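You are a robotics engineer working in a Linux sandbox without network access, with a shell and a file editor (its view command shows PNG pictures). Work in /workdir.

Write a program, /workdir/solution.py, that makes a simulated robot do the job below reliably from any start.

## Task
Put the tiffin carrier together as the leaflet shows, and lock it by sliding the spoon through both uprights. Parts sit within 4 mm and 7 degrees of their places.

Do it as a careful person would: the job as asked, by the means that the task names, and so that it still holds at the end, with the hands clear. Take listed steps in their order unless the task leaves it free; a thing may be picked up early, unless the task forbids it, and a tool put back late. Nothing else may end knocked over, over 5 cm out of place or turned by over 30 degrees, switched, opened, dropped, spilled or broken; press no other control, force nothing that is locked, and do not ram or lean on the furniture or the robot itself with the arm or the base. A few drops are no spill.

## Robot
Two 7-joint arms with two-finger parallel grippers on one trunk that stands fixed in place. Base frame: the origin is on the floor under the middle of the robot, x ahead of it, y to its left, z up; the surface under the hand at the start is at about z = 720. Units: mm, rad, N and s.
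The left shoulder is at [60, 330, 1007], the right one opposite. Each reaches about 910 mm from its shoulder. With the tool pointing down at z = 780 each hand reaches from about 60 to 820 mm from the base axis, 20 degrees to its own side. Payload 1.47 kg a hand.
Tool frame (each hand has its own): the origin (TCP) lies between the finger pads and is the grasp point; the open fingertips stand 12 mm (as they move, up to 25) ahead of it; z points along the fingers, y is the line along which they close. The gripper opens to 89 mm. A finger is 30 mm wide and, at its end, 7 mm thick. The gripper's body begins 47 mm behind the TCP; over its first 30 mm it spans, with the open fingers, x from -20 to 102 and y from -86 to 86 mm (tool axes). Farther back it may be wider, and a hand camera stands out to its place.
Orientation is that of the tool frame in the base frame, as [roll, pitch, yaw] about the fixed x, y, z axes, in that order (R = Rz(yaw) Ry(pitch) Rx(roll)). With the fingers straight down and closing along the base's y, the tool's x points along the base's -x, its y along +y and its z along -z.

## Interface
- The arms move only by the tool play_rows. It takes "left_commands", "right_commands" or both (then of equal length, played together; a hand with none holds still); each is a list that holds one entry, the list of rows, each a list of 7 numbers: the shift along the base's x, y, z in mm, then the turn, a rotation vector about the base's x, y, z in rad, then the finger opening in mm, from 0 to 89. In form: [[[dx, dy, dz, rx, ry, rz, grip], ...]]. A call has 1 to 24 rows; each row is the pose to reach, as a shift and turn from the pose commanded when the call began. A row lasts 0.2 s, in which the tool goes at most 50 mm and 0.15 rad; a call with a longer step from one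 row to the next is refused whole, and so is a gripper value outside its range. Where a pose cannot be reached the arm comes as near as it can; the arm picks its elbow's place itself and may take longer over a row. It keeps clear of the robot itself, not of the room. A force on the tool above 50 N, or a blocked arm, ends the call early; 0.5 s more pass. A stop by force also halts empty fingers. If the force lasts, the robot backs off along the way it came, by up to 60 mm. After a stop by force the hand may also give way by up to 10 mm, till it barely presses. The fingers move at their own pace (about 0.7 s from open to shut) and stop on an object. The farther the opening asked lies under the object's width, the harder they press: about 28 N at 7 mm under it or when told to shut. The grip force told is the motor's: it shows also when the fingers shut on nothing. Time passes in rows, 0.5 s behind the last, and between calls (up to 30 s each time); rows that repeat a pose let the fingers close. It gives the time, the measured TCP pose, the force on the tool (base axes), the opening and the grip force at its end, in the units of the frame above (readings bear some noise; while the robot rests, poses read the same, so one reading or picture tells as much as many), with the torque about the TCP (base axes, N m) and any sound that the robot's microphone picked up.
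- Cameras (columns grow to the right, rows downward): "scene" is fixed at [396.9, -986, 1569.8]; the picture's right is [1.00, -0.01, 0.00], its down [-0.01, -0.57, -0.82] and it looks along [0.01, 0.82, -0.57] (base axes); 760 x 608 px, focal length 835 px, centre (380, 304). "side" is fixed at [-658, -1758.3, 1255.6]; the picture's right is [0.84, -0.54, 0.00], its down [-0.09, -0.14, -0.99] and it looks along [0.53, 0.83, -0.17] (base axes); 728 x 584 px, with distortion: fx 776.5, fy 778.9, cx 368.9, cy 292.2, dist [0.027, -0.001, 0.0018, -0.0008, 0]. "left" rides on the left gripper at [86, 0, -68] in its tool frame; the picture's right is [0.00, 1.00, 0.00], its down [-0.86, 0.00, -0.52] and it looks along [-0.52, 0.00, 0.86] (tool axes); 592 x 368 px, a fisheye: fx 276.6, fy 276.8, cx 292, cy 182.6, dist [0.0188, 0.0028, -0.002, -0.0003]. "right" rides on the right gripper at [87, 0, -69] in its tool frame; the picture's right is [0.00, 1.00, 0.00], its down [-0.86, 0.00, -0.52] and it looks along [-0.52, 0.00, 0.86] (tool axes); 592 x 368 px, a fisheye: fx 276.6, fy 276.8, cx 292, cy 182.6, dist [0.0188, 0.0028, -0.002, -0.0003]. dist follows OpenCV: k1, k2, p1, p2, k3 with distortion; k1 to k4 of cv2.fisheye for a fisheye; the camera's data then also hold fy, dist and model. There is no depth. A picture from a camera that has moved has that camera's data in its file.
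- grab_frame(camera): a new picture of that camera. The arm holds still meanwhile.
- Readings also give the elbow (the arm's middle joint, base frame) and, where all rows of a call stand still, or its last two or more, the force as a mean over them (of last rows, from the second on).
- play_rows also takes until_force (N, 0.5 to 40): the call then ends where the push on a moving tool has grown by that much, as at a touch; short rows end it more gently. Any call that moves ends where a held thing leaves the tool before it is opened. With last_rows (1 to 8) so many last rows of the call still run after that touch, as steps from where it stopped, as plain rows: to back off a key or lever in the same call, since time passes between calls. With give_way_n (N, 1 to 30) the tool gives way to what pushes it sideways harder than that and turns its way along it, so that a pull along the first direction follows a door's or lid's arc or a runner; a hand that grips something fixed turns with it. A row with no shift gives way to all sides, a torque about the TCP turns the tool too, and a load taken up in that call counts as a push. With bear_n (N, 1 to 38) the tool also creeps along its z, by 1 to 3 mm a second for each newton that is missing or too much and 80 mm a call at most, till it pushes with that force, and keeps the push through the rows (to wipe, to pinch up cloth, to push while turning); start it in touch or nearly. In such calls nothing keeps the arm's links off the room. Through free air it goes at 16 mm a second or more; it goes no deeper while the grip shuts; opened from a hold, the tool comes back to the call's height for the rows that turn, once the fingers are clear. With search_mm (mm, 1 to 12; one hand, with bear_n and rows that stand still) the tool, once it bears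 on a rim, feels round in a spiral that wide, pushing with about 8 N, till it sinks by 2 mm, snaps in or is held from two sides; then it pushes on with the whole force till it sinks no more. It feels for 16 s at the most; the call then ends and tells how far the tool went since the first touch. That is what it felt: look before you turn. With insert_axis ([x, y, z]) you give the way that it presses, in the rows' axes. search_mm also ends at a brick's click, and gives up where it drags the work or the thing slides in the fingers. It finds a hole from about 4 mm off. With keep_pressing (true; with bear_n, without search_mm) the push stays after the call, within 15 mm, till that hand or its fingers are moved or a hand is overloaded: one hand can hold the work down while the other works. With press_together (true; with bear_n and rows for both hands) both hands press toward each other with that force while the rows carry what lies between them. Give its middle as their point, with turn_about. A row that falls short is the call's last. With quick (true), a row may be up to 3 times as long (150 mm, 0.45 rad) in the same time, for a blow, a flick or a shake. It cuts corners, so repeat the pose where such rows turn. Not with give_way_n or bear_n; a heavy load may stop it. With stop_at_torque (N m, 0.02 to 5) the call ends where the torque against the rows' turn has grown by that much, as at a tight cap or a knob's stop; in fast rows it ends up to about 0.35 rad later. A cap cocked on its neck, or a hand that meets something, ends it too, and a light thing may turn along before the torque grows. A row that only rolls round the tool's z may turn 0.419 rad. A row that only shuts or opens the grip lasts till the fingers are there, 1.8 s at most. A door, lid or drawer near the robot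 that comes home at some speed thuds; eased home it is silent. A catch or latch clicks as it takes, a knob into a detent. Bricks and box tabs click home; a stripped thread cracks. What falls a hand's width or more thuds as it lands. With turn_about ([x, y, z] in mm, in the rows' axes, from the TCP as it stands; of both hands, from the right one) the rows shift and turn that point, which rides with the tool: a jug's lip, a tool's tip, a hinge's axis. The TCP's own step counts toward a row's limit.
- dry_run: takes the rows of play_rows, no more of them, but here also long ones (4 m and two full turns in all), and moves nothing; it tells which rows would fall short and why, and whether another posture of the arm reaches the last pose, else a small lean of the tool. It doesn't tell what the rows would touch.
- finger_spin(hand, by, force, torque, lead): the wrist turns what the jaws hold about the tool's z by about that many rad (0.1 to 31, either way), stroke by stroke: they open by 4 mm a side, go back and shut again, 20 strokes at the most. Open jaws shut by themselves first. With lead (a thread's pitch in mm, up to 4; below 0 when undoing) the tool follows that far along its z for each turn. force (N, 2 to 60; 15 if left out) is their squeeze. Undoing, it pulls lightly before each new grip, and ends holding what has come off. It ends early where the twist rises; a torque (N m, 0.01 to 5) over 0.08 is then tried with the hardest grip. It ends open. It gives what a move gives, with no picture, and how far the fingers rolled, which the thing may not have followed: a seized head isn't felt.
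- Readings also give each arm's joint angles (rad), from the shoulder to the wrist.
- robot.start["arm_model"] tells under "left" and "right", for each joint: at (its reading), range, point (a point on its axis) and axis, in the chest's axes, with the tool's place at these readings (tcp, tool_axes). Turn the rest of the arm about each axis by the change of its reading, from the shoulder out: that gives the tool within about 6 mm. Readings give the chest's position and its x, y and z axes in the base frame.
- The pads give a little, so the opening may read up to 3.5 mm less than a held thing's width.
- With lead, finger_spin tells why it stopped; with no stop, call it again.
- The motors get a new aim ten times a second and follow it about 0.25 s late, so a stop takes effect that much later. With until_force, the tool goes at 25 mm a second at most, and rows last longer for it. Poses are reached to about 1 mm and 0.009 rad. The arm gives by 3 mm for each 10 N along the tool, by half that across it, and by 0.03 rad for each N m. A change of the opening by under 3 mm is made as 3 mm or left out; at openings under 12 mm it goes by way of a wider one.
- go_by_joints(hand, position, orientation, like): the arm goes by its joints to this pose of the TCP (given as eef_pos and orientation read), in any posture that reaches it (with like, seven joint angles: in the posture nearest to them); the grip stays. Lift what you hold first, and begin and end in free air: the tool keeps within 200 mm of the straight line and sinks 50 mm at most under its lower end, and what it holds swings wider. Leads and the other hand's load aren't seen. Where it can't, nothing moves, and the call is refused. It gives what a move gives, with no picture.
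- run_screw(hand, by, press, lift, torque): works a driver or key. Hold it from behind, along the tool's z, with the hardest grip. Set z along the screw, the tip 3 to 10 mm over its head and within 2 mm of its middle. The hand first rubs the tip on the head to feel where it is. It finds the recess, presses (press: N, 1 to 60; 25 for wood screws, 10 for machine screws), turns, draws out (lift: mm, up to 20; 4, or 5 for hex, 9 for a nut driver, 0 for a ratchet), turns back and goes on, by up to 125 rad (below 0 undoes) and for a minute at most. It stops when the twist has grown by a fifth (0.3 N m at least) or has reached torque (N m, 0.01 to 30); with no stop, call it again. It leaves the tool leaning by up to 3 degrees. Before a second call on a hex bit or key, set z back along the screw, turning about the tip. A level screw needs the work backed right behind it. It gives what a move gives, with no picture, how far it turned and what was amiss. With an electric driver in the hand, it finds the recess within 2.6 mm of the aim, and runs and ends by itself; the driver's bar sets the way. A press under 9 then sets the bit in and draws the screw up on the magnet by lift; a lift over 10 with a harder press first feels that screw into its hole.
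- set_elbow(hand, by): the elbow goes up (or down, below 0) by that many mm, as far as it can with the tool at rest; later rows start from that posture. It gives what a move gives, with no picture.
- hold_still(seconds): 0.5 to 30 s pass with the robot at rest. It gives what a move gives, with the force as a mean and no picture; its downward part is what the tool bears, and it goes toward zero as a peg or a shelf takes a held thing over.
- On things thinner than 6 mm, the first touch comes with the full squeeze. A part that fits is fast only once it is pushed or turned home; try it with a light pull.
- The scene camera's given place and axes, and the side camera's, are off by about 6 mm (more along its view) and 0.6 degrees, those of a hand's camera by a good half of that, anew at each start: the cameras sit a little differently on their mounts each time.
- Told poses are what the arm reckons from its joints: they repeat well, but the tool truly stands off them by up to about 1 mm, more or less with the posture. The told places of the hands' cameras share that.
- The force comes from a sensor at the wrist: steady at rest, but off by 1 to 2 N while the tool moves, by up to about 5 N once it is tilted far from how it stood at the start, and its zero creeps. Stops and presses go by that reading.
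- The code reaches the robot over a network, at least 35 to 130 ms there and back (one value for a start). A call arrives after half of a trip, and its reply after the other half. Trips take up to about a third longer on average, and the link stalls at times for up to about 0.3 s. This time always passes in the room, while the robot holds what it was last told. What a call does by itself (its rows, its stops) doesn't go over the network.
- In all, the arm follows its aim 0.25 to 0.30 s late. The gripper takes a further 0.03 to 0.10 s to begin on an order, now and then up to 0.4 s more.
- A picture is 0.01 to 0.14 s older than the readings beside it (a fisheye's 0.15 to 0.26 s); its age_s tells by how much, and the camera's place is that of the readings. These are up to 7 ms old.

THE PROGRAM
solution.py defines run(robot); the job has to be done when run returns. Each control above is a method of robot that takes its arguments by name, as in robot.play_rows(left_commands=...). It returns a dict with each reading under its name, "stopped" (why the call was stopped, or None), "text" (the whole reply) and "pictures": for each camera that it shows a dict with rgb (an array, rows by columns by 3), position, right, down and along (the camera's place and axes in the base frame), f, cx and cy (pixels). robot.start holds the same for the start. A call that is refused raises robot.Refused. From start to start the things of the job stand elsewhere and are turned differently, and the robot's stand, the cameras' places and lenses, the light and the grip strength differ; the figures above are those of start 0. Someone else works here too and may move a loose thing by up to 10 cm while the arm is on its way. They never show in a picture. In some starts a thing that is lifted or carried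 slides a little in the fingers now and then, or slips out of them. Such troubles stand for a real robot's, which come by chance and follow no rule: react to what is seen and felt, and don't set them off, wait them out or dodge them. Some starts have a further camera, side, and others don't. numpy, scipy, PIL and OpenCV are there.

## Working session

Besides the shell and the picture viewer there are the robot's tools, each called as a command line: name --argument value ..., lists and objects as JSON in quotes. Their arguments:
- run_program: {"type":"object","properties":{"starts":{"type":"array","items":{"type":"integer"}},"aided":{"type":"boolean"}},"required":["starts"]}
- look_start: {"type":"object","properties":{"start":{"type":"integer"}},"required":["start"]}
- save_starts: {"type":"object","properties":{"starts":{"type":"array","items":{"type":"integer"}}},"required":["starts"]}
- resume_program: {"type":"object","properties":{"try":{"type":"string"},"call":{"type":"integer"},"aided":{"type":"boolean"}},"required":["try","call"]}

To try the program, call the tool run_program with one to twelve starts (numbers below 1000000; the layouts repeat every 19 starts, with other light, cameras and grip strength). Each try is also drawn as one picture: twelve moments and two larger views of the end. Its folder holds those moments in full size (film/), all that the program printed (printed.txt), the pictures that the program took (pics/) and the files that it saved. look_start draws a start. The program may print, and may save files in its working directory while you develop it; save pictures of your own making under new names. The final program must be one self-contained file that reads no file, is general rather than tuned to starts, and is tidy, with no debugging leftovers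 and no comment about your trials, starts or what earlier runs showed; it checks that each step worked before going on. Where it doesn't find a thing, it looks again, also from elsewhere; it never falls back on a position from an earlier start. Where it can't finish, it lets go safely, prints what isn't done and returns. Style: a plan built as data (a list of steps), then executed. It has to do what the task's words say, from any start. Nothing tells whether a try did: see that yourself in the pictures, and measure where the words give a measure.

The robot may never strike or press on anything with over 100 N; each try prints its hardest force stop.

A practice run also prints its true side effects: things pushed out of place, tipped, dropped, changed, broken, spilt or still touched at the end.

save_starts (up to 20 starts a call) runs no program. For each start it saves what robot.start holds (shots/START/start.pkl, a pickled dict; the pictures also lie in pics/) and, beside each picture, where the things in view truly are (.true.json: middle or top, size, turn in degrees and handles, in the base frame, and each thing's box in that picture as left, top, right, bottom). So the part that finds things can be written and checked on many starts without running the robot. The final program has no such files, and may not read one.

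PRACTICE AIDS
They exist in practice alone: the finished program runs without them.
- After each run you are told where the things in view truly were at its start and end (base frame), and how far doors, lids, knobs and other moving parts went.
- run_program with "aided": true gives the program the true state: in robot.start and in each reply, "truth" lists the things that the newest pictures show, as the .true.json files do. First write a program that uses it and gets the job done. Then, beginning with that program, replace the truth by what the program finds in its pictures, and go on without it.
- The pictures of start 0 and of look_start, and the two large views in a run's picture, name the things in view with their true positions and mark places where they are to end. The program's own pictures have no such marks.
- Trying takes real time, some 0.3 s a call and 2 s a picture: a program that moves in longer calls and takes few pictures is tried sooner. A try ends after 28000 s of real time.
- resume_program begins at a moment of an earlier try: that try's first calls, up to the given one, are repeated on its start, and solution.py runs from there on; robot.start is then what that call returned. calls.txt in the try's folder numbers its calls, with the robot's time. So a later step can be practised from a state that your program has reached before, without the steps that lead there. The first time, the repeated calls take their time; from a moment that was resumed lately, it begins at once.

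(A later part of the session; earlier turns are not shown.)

View /tmp/m0.png

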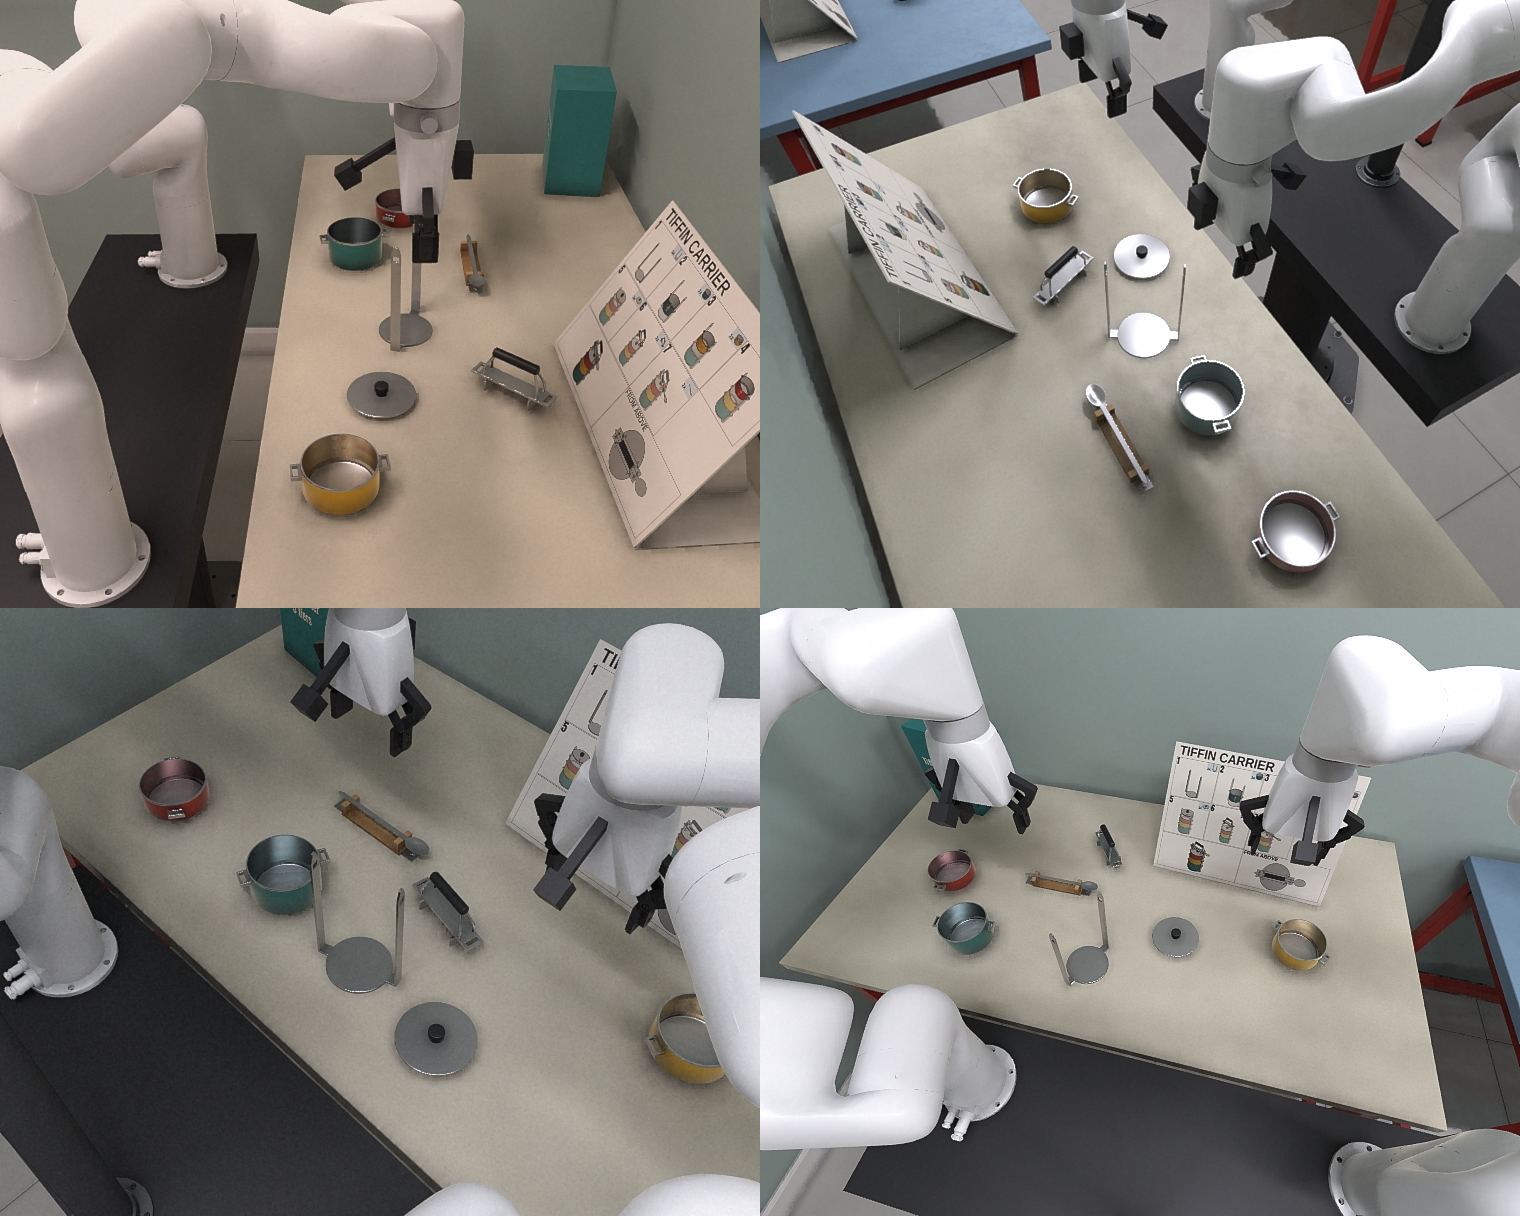

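View /tmp/m1.png

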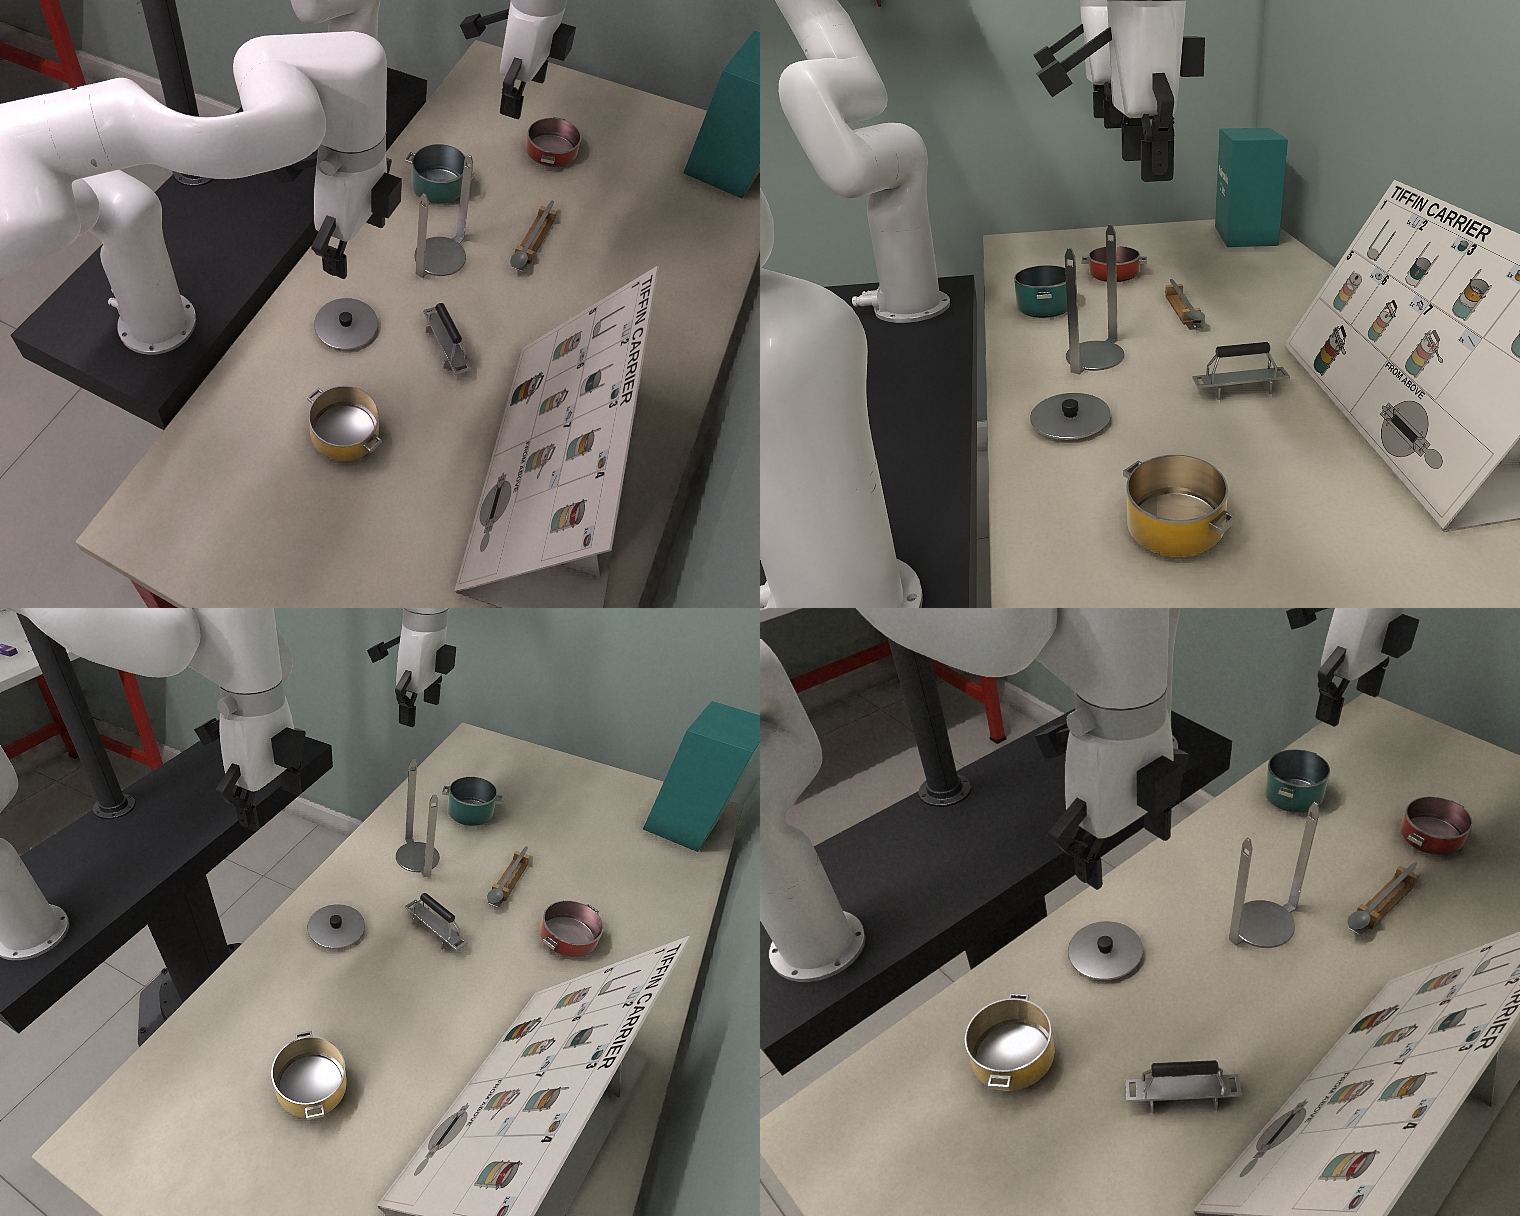

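View /tmp/m2.png

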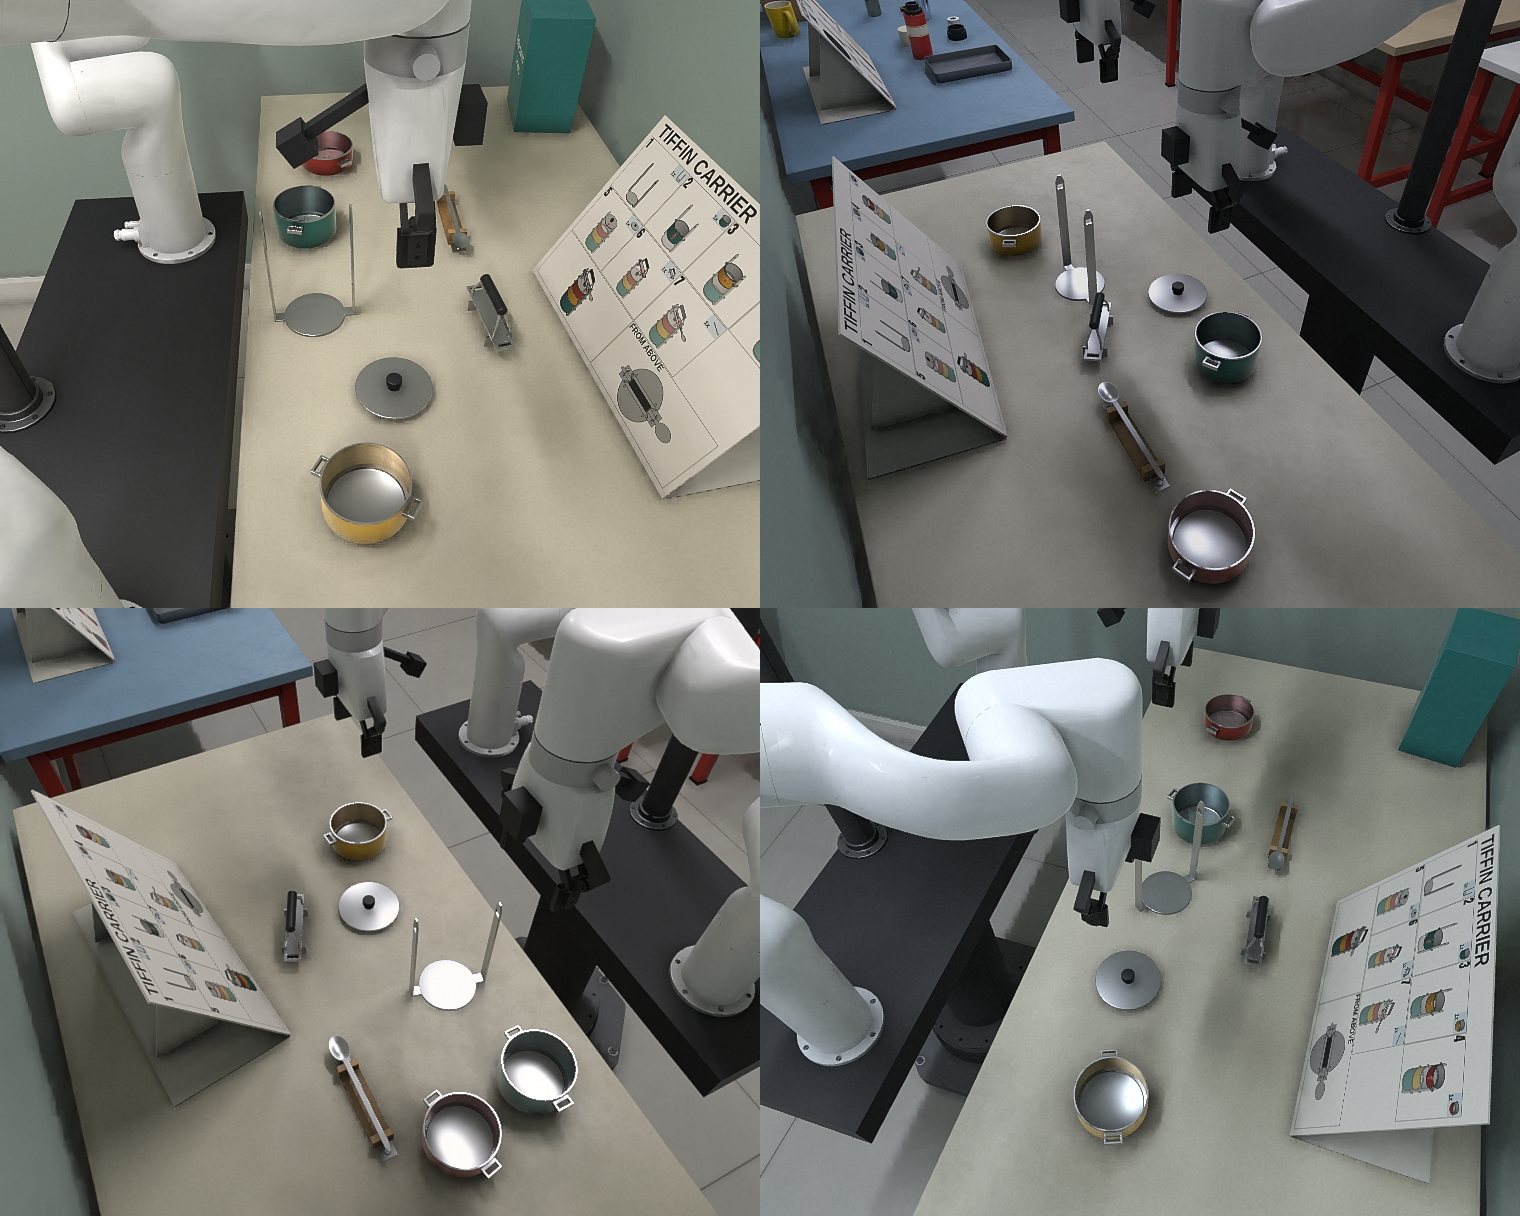

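View /tmp/m3.png

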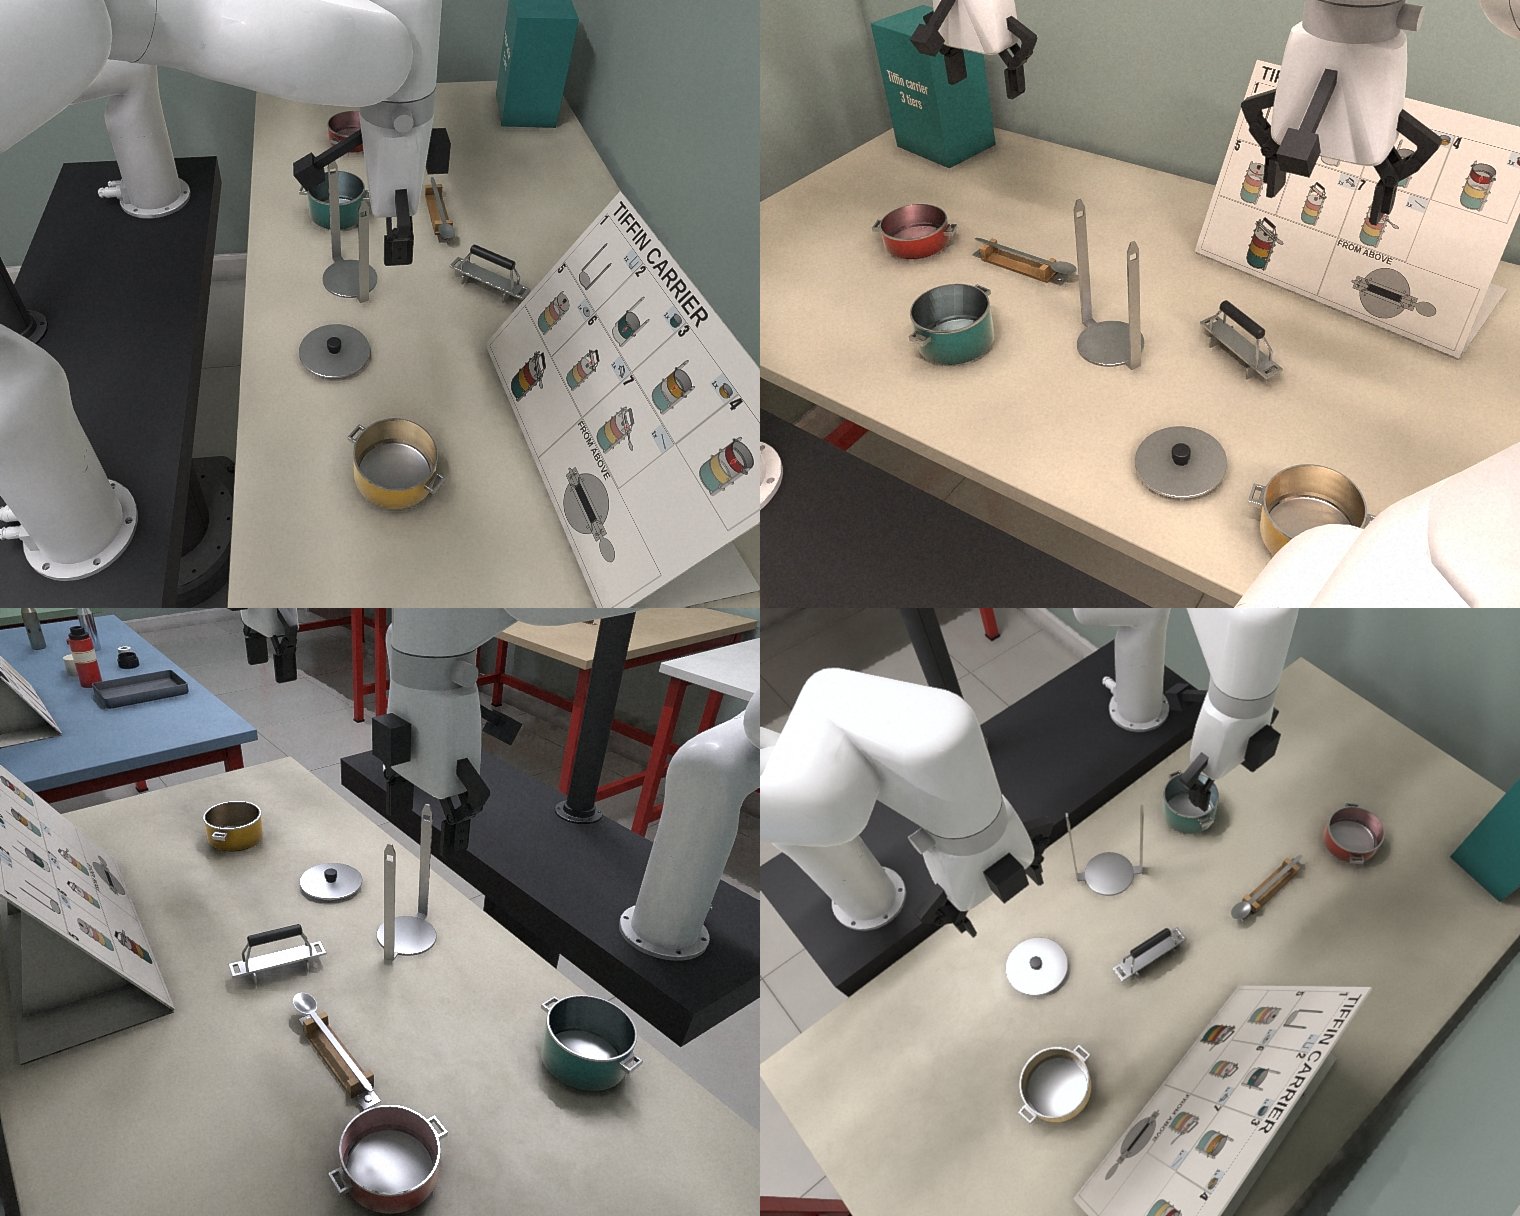

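View /tmp/m4.png

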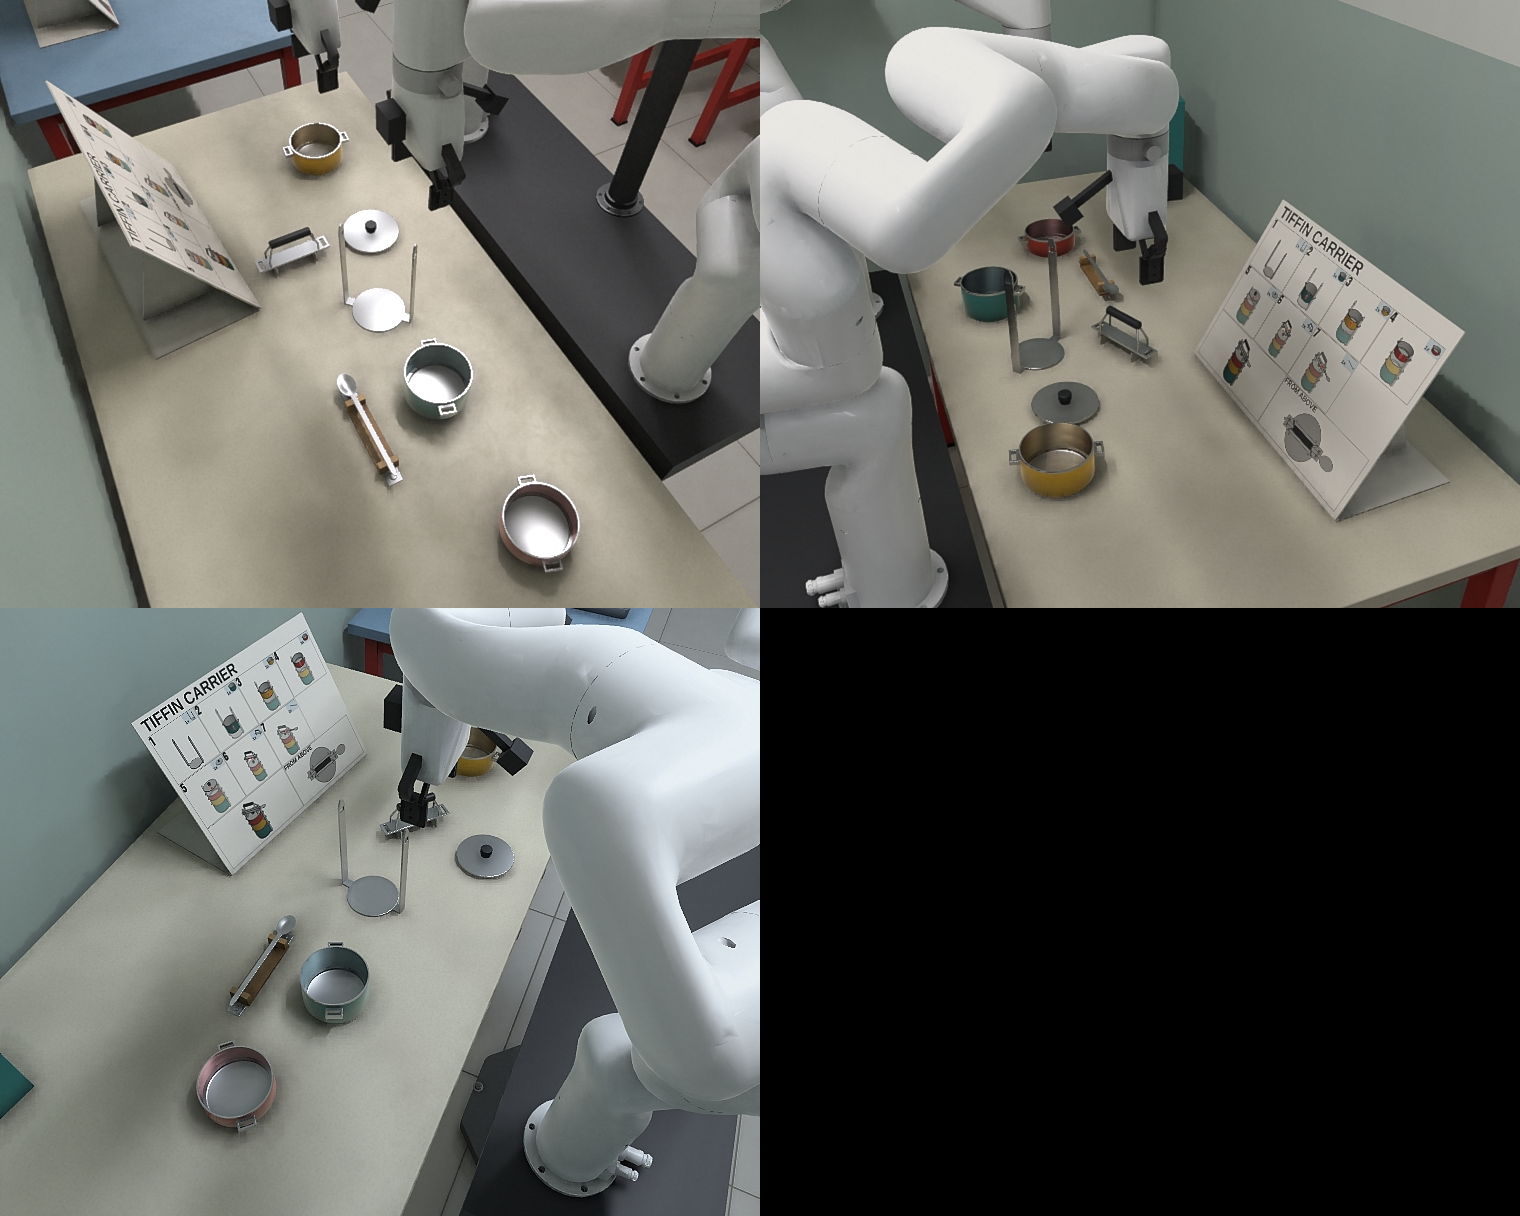

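```bash
mkdir -p /workdir/dev; cd /workdir; cat > dev/base.py <<'EOF'
import numpy as np, cv2, pickle, time
from scipy.spatial.transform import Rotation as Rot

def down(yaw, lean=0.0):
    """tool pointing down; camera side (tool x) toward heading yaw; lean: fingers tip toward tool +x"""
    x=np.array([np.cos(yaw),np.sin(yaw),0]); z=np.array([0,0,-1.0]); y=np.cross(z,x)
    return np.column_stack([x,y,z])@Rot.from_rotvec([0,lean,0]).as_matrix()

class Arm:
    def __init__(s,robot,name):
        s.robot=robot; s.name=name; s.read(robot.start); s.p=s.mp.copy(); s.R=s.mR.copy(); s.grip=89.0
    def read(s,r):
        s.last=r
        s.mp=np.array(r[s.name+'_eef_pos'],float); s.mR=Rot.from_euler('xyz',r[s.name+'_orientation']).as_matrix()
        s.q=np.array(r[s.name+'_joint angles'])
    def rows(s,p,R,step=45,rstep=0.14):
        d=p-s.p; w=Rot.from_matrix(R@s.R.T).as_rotvec()
        n=int(max(1,np.ceil(np.linalg.norm(d)/step),np.ceil(np.linalg.norm(w)/rstep)))
        return d,w,n
    def move(s,p,R=None,grip=None,step=45,**kw):
        p=np.array(p,float); R=s.R if R is None else R
        if grip is not None: s.grip=grip
        while True:
            d,w,n=s.rows(p,R,step)
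            k=min(n,24)
            rows=[[*(d*(i+1)/n),*(w*(i+1)/n),s.grip] for i in range(k)]
            rows=[[float(v) for v in r] for r in rows]
            r=s.robot.play_rows(**{s.name+'_commands':[rows]},**kw)
            s.read(r)
            s.p=s.p+d*k/n; s.R=Rot.from_rotvec(w*k/n).as_matrix()@s.R
            if r['stopped']:
                print('STOP',r['stopped']); s.p=s.mp.copy(); s.R=s.mR.copy(); return r
            if k==n: return r
    def shot(s):
        r=s.robot.grab_frame(camera=s.name); s.read(r); return r
EOF
cat dev/base.py > solution.py; cat >> solution.py <<'EOF'

def run(robot):
    print([a for a in dir(robot) if not a.startswith('_')])
    print(robot.start.get('truth'))
    L=Arm(robot,'left'); Rr=Arm(robot,'right')
    log=[]
    def look(a,target,dist,yaw,lean,tag):
        R=down(np.radians(yaw),np.radians(lean))
        al=R@np.array([-0.52,0,0.86]); al/=np.linalg.norm(al)
        cam=np.array(target)-al*dist
        p=cam-R@np.array([86,0,-68.0])
        t=time.time()
        r=a.move(p,R)
        print(tag,'move',time.time()-t,list(r['pictures']),np.round(a.mp-p,1),a.q)
        t=time.time()
        r=a.shot()
        print(tag,'shot',time.time()-t,list(r['pictures']))
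        log.append((tag,r))
        return r
    r=look(Rr,[790,-87,853],260,180,-20,'leaf')
    print(r['text'])
    print(Rr.move(Rr.p+[0,0,1])['text'])
    look(Rr,[760,-150,790],170,180,-20,'leaf2')
    look(Rr,[765,-20,790],170,180,-20,'leaf3')
    look(Rr,[790,-87,860],170,180,-20,'leaf4')
    d=robot.dry_run(right_commands=[[[900,0,0,0,0,0,89]]]); print(d)
    pickle.dump(log,open('log.pkl','wb'))
EOF
```

```text
(no output)
```

run_program --starts '[0]' --aided true

```text
start 0: the program crashed; ended at 2 s after 2 calls; force stops 0; side effects: none; picture: runs/002_start0/film.png
truly, at the start (base frame, mm): tiffin frame middle [448.0, 164.0, 819.0], turned 71.0 degrees; deep tiffin tin middle [358.0, 401.0, 751.0], turned 11.0 degrees; medium tiffin tin middle [348.0, -194.0, 746.0], turned -172.0 degrees; shallow tiffin tin middle [450.0, 563.0, 741.0], turned -113.0 degrees; tiffin lid middle [405.0, -9.0, 733.0], turned -60.0 degrees; tiffin handle middle [607.0, -4.0, 756.0], turned 141.0 degrees; tiffin spoon middle [580.0, 351.0, 744.0], turned -90.0 degrees; leaflet middle [800.0, -87.0, 853.0], turned -87.0 degrees
truly, at the end (base frame, mm): tiffin frame middle [448.0, 164.0, 819.0], turned 71.0 degrees; deep tiffin tin middle [358.0, 401.0, 751.0], turned 11.0 degrees; medium tiffin tin middle [348.0, -194.0, 746.0], turned -172.0 degrees; shallow tiffin tin middle [450.0, 563.0, 741.0], turned -113.0 degrees; tiffin lid middle [405.0, -9.0, 733.0], turned -60.0 degrees; tiffin handle middle [607.0, -4.0, 756.0], turned 141.0 degrees; tiffin spoon middle [580.0, 351.0, 744.0], turned -90.0 degrees; leaflet middle [800.0, -87.0, 853.0], turned -87.0 degrees
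['Refused', 'start']
[{'name': 'tiffin frame', 'centre': [448.0, 164.0, 819.0], 'size': [122.0, 92.0, 198.0], 'yaw': 71.0, 'tilt': 0, 'foot_top_z': [720.0, 918.0]}, {'name': 'deep tiffin tin', 'centre': [358.0, 401.0, 751.0], 'size': [132.0, 104.0, 62.0], 'yaw': 11.0, 'tilt': 0, 'foot_top_z': [720.0, 782.0]}, {'name': 'medium tiffin tin', 'centre': [348.0, -194.0, 746.0], 'size': [132.0, 104.0, 52.0], 'yaw': -172.0, 'tilt': 0, 'foot_top_z': [720.0, 772.0]}, {'name': 'shallow tiffin tin', 'centre': [450.0, 563.0, 741.0], 'size': [132.0, 104.0, 42.0], 'yaw': -113.0, 'tilt': 0, 'foot_top_z': [720.0, 762.0]}, {'name': 'tiffin lid', 'centre': [405.0, -9.0, 733.0], 'size': [106.0, 106.0, 26.0], 'yaw': -60.0, 'tilt': 0, 'foot_top_z': [720.0, 746.0]}, {'name': 'tiffin handle', 'centre': [607.0, -4.0, 756.0], 'size': [136.0, 40.0, 73.0], 'yaw': 141.0, 'tilt': 0, 'foot_top_z': [720.0, 793.0]}, {'name': 'tiffin spoon', 'centre': [580.0, 351.0, 744.0], 'size': [187.0, 28.0, 6.0], 'yaw': -90.0, 'tilt': 0, 'foot_top_z': [741.0, 747.0]}, {'name': 'leaflet', 'centre': [800.0, -87.0, 853.0], 'size': [420.0, 193.0, 265.0], 'yaw': -87.0, 'tilt': 0, 'foot_top_z': [720.0, 985.0]}]
leaf move 1.9991388320922852 [] [ 0.2 -0.3  0.2] [ 0.398  0.473  0.005  1.47  -0.171  0.887 -2.649]
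Traceback (most recent call last):
  File "solution.py", line 55, in run
    r=look(Rr,[790,-87,853],260,180,-20,'leaf')
  File "solution.py", line 51, in look
    r=a.shot()
  File "solution.py", line 35, in shot
    r=s.robot.grab_frame(camera=s.name); s.read(r); return r
                                         ~~~~~~^^^
  File "solution.py", line 14, in read
    s.mp=np.array(r[s.name+'_eef_pos'],float); s.mR=Rot.from_euler('xyz',r[s.name+'_orientation']).as_matrix()
                  ~^^^^^^^^^^^^^^^^^^^
KeyError: 'right_eef_pos'
```

```bash
cd /workdir; sed -i 's/r=s.robot.grab_frame(camera=s.name); s.read(r); return r/r=s.robot.grab_frame(camera=s.name); r=dict(r); r["tool"]=(s.mp.copy(),s.mR.copy()); r["hand"]=s.name; return r/' dev/base.py solution.py; sed -i 's/^    print(robot.start.get(.truth.))//' solution.py
```

```text
(no output)
```

run_program --starts '[0]' --aided true

```text
start 0: the program ran to its end; ended at 9 s after 10 calls; force stops 0; side effects: none; picture: runs/003_start0/film.png
truly, at the start (base frame, mm): tiffin frame middle [448.0, 164.0, 819.0], turned 71.0 degrees; deep tiffin tin middle [358.0, 401.0, 751.0], turned 11.0 degrees; medium tiffin tin middle [348.0, -194.0, 746.0], turned -172.0 degrees; shallow tiffin tin middle [450.0, 563.0, 741.0], turned -113.0 degrees; tiffin lid middle [405.0, -9.0, 733.0], turned -60.0 degrees; tiffin handle middle [607.0, -4.0, 756.0], turned 141.0 degrees; tiffin spoon middle [580.0, 351.0, 744.0], turned -90.0 degrees; leaflet middle [800.0, -87.0, 853.0], turned -87.0 degrees
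truly, at the end (base frame, mm): tiffin frame middle [448.0, 164.0, 819.0], turned 71.0 degrees; deep tiffin tin middle [358.0, 401.0, 751.0], turned 11.0 degrees; medium tiffin tin middle [348.0, -194.0, 746.0], turned -172.0 degrees; shallow tiffin tin middle [450.0, 563.0, 741.0], turned -113.0 degrees; tiffin lid middle [405.0, -9.0, 733.0], turned -60.0 degrees; tiffin handle middle [607.0, -4.0, 756.0], turned 141.0 degrees; tiffin spoon middle [580.0, 351.0, 744.0], turned -90.0 degrees; leaflet middle [800.0, -87.0, 853.0], turned -87.0 degrees
joint angles: [0.909, -0.391, -0.688, 2.176, -0.255, 1.283, -2.81]
left_elbow: [40.8, 409.0, 1293.0]
right_eef_pos: [691.7, -86.4, 982.5]
right_orientation: [-3.14, 0.349, -3.14]
right_wrist_force: [0.0, 0.0, 0.1]
right_torque: [-0.01, 0.01, -0.01]
right_grip_width: 88.9
right_grasp_force: 0.1
right_joint angles: [0.403, 0.471, 0.003, 1.471, -0.18, 0.883, -2.646]
right_elbow: [224.9, -258.8, 1243.8]
right joints allow a turn about the tool's z of: [6.283, -0.524]
chest position: [-0.2, 0.1, 1007.1]
chest axes: [[1.0, 0.0, 0.0], [0.0, 1.0, 0.0], [0.0, 0.0, 1.0]]
leaf2 move 1.3820436000823975 [] [ 0.6 -0.3  0.8] [ 0.302  0.653 -0.028  1.541 -0.14   0.614 -2.758]
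leaf2 shot 0.8121376037597656 ['right']
leaf3 move 2.257389783859253 [] [ 1.2 -1.3  0.7] [ 0.476  0.86  -0.023  1.178 -0.195  0.799 -2.562]
leaf3 shot 0.6916379928588867 ['right']
leaf4 move 1.4796252250671387 [] [ 0.3 -0.2 -0.5] [ 0.356  0.777  0.012  1.126 -0.164  0.92  -2.702]
leaf4 shot 0.6910088062286377 ['right']
{'stopped': None, 'text': 'right hand would fall short: row 1 (row 1: the arm is stretched; short by 855.0 mm and 0.0 rad; no clear posture reaches the last pose from here)', 'right hand would fall short': 'row 1 (row 1: the arm is stretched; short by 855.0 mm and 0.0 rad; no clear posture reaches the last pose from here)', 'truth': [{'name': 'tiffin frame', 'centre': [448.0, 164.0, 819.0], 'size': [122.0, 92.0, 198.0], 'yaw': 71.0, 'tilt': 0, 'foot_top_z': [720.0, 918.0]}, {'name': 'deep tiffin tin', 'centre': [358.0, 401.0, 751.0], 'size': [132.0, 104.0, 62.0], 'yaw': 11.0, 'tilt': 0, 'foot_top_z': [720.0, 782.0]}, {'name': 'medium tiffin tin', 'centre': [348.0, -194.0, 746.0], 'size': [132.0, 104.0, 52.0], 'yaw': -172.0, 'tilt': 0, 'foot_top_z': [720.0, 772.0]}, {'name': 'shallow tiffin tin', 'centre': [450.0, 563.0, 741.0], 'size': [132.0, 104.0, 42.0], 'yaw': -113.0, 'tilt': 0, 'foot_top_z': [720.0, 762.0]}, {'name': 'tiffin lid', 'centre': [405.0, -9.0, 733.0], 'size': [106.0, 106.0, 26.0], 'yaw': -60.0, 'tilt': 0, 'foot_top_z': [720.0, 746.0]}, {'name': 'tiffin handle', 'centre': [607.0, -4.0, 756.0], 'size': [136.0, 40.0, 73.0], 'yaw': 141.0, 'tilt': 0, 'foot_top_z': [720.0, 793.0]}, {'name': 'tiffin spoon', 'centre': [580.0, 351.0, 744.0], 'size': [187.0, 28.0, 6.0], 'yaw': -90.0, 'tilt': 0, 'foot_top_z': [741.0, 747.0]}, {'name': 'leaflet', 'centre': [800.0, -87.0, 853.0], 'size': [420.0, 193.0, 265.0], 'yaw': -87.0, 'tilt': 0, 'foot_top_z': [720.0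, 985.0]}], 'pictures': {}}
```

```bash
cd /workdir; ls runs/003_start0 runs/003_start0/pics; cat runs/003_start0/calls.txt; head -40 runs/003_start0/printed.txt; python3 -c "
import pickle,cv2,numpy as np
log=pickle.load(open('runs/003_start0/log.pkl','rb'))
ims=[cv2.resize(r['pictures']['right']['rgb'][::-1,::-1,::-1],None,fx=1.5,fy=1.5,interpolation=cv2.INTER_CUBIC) for t,r in log]
cv2.imwrite('/tmp/a.png',np.vstack([np.hstack(ims[:2]),np.hstack(ims[2:])]))
"
```

```text
runs/003_start0:
calls.txt
film
film.png
log.pkl
pics
printed.txt
solution.py

runs/003_start0/pics:
000_left.json
000_left.png
000_right.json
000_right.png
000_scene.json
000_scene.png
000_side.json
000_side.png
002_right.json
002_right.png
006_right.json
006_right.png
008_right.json
008_right.png
010_right.json
010_right.png
1 2.7 s play_rows
2 2.7 s grab_frame
3 4.4 s play_rows
4 5.8 s play_rows
5 5.8 s grab_frame
6 7.9 s play_rows
7 7.9 s grab_frame
8 9.2 s play_rows
9 9.2 s grab_frame
10 9.3 s dry_run
['Refused', 'start']
leaf move 2.856194496154785 [] [0.  0.5 0.6] [ 0.403  0.471  0.003  1.473 -0.18   0.883 -2.646]
leaf shot 0.8442971706390381 ['right']
taken
time: 4.4
left_eef_pos: [449.6, 288.6, 1021.2]
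left_orientation: [-3.142, 0.0, -3.141]
left_wrist_force: [0.0, 0.1, -0.1]
left_torque: [-0.01, 0.01, 0.01]
left_grip_width: 88.9
left_grasp_force: 0.0
left_joint angles: [0.909, -0.391, -0.688, 2.176, -0.255, 1.283, -2.81]
left_elbow: [40.8, 409.0, 1293.0]
right_eef_pos: [691.7, -86.4, 982.5]
right_orientation: [-3.14, 0.349, -3.14]
right_wrist_force: [0.0, 0.0, 0.1]
right_torque: [-0.01, 0.01, -0.01]
right_grip_width: 88.9
right_grasp_force: 0.1
right_joint angles: [0.403, 0.471, 0.003, 1.471, -0.18, 0.883, -2.646]
right_elbow: [224.9, -258.8, 1243.8]
right joints allow a turn about the tool's z of: [6.283, -0.524]
chest position: [-0.2, 0.1, 1007.1]
chest axes: [[1.0, 0.0, 0.0], [0.0, 1.0, 0.0], [0.0, 0.0, 1.0]]
leaf2 move 1.3820436000823975 [] [ 0.6 -0.3  0.8] [ 0.302  0.653 -0.028  1.541 -0.14   0.614 -2.758]
leaf2 shot 0.8121376037597656 ['right']
leaf3 move 2.257389783859253 [] [ 1.2 -1.3  0.7] [ 0.476  0.86  -0.023  1.178 -0.195  0.799 -2.562]
leaf3 shot 0.6916379928588867 ['right']
leaf4 move 1.4796252250671387 [] [ 0.3 -0.2 -0.5] [ 0.356  0.777  0.012  1.126 -0.164  0.92  -2.702]
leaf4 shot 0.6910088062286377 ['right']
{'stopped': None, 'text': 'right hand would fall short: row 1 (row 1: the arm is stretched; short by 855.0 mm and 0.0 rad; no clear posture reaches the last pose from here)', 'right hand would fall short': 'row 1 (row 1: the arm is stretched; short by 855.0 mm and 0.0 rad; no clear posture reaches the last pose from here)', 'truth': [{'name': 'tiffin frame', 'centre': [448.0, 164.0, 819.0], 'size': [122.0, 92.0, 198.0], 'yaw': 71.0, 'tilt': 0, 'foot_top_z': [720.0, 918.0]}, {'name': 'deep tiffin tin', 'centre': [358.0, 401.0, 751.0], 'size': [132.0, 104.0, 62.0], 'yaw': 11.0, 'tilt': 0, 'foot_top_z': [720.0, 782.0]}, {'name': 'medium tiffin tin',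 'centre': [348.0, -194.0, 746.0], 'size': [132.0, 104.0, 52.0], 'yaw': -172.0, 'tilt': 0, 'foot_top_z': [720.0, 772.0]}, {'name': 'shallow tiffin tin', 'centre': [450.0, 563.0, 741.0], 'size': [132.0, 104.0, 42.0], 'yaw': -113.0, 'tilt': 0, 'foot_top_z': [720.0, 762.0]}, {'name': 'tiffin lid', 'centre': [405.0, -9.0, 733.0], 'size': [106.0, 106.0, 26.0], 'yaw': -60.0, 'tilt': 0, 'foot_top_z': [720.0, 746.0]}, {'name': 'tiffin handle', 'centre': [607.0, -4.0, 756.0], 'size': [136.0, 40.0, 73.0], 'yaw': 141.0, 'tilt': 0, 'foot_top_z': [720.0, 793.0]}, {'name': 'tiffin spoon', 'centre': [580.0, 351.0, 744.0], 'size': [187.0, 28.0, 6.0], 'yaw': -90.0, 'tilt': 0, 'foot_top_z': [741.0, 747.0]}, {'name': 'leaflet', 'centre': [800.0, -87.0, 853.0], 'size': [420.0, 193.0, 265.0], 'yaw': -87.0, 'tilt': 0, 'foot_top_z': [720.0, 985.0]}], 'pictures': {}}
```

View /tmp/a.png

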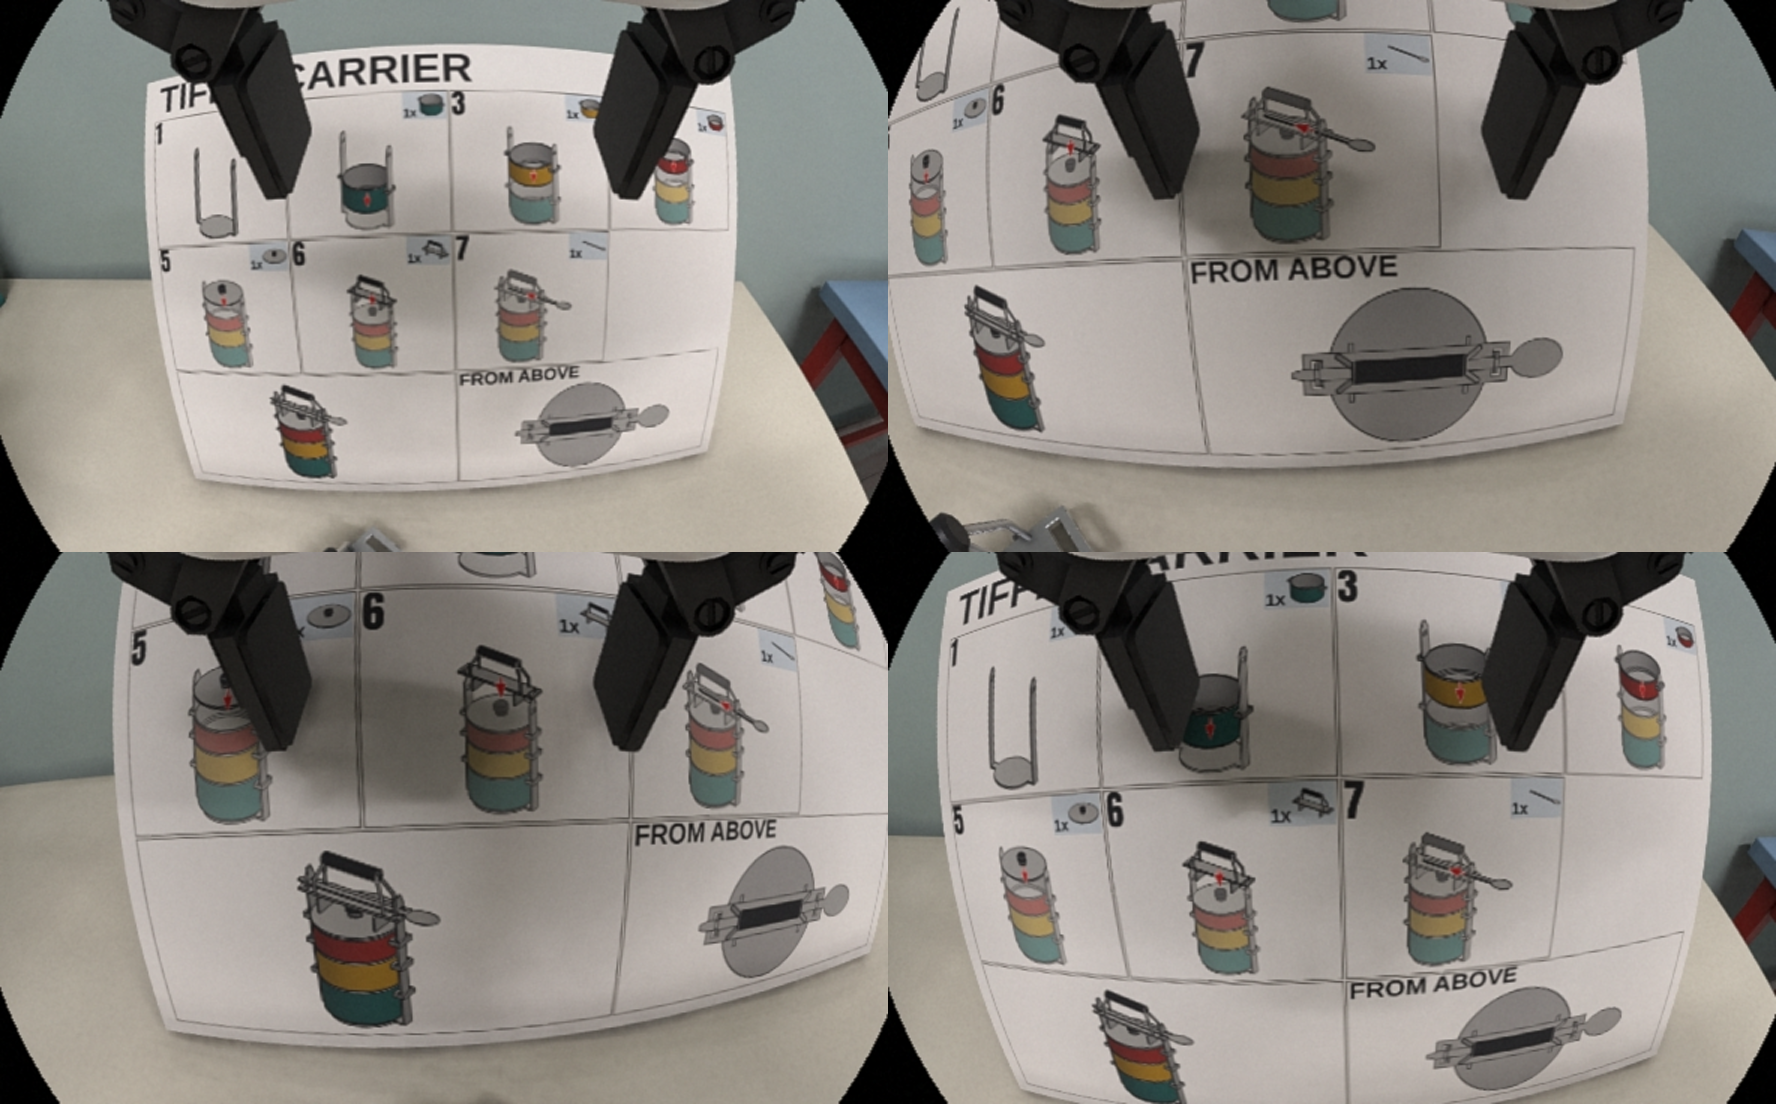

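```bash
cd /workdir; cat dev/base.py > solution.py; cat >> solution.py <<'EOF'

def run(robot):
    L=Arm(robot,'left'); Rr=Arm(robot,'right')
    log=[]
    def look(a,target,dist,yaw,lean,tag,up=0):
        R=down(np.radians(yaw),np.radians(lean))
        al=R@np.array([-0.52,0,0.86]); al/=np.linalg.norm(al)
        cam=np.array(target)-al*dist
        p=cam-R@np.array([86,0,-68.0])
        if up:
            a.move([a.p[0],a.p[1],max(up,a.p[2])]); a.move([p[0],p[1],max(up,p[2])],R)
        r=a.move(p,R)
        r=a.move(p,R)
        print(tag,np.round(p),np.round(a.mp-p,1),a.q)
        r=a.shot()
        log.append((tag,r))
        return r
    # leaflet top view
    look(Rr,[742,-172,775],125,180,-25,'leaf')
    Rr.move([450,-100,1000],down(np.pi))
    # handle
    for yaw in (180,141,90,51,0):
        look(Rr,[607,-4,750],175,yaw,0,'handle%d'%yaw,up=0 if yaw!=180 else 950)
    look(Rr,[607,-4,745],170,51,-30,'handle_side')
    look(Rr,[607,-4,745],190,141,-35,'handle_end',up=900)
    Rr.move(Rr.p+[0,0,80])
    look(Rr,[405,-9,730],160,180,0,'lid',up=900)
    look(Rr,[405,-9,730],150,270-90,-30,'lid_side')
    look(Rr,[348,-194,760],150,180,0,'med180',up=900)
    look(Rr,[348,-194,760],150,98,0,'med98')
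    look(Rr,[348,-194,760],150,98,20,'med98top')
    look(Rr,[348,-194,750],170,98,-30,'med98side')
    Rr.move([400,-300,1000],down(np.pi))
    # spoon
    look(L,[580,351,744],150,180,0,'spoon180',up=950)
    look(L,[580,290,744],130,180,0,'spoonbowl')
    look(L,[580,410,744],130,180,0,'spoontip')
    look(L,[580,351,744],150,180,25,'spoontop')
    look(L,[580,351,744],170,180,-35,'spoonside')
    look(L,[580,351,744],170,270,0,'spoon270')
    L.move([500,300,1000],down(np.pi))
    c=np.array([448,164,0.]); u=np.array([np.cos(np.radians(71)),np.sin(np.radians(71)),0])
    for yaw in (161,206,251):
        look(L,c+[0,0,900],170,yaw,0,'frame%d'%yaw)
    look(L,c+u*60+[0,0,900],150,251,-30,'tipA')
    look(L,c-u*60+[0,0,900],150,251,-30,'tipB')
    look(L,c+[0,0,900],150,161,-30,'tipside')
    look(L,c+[0,0,900],150,161,25,'tiptop')
    pickle.dump(log,open('log.pkl','wb'))
EOF
```

```text
(no output)
```

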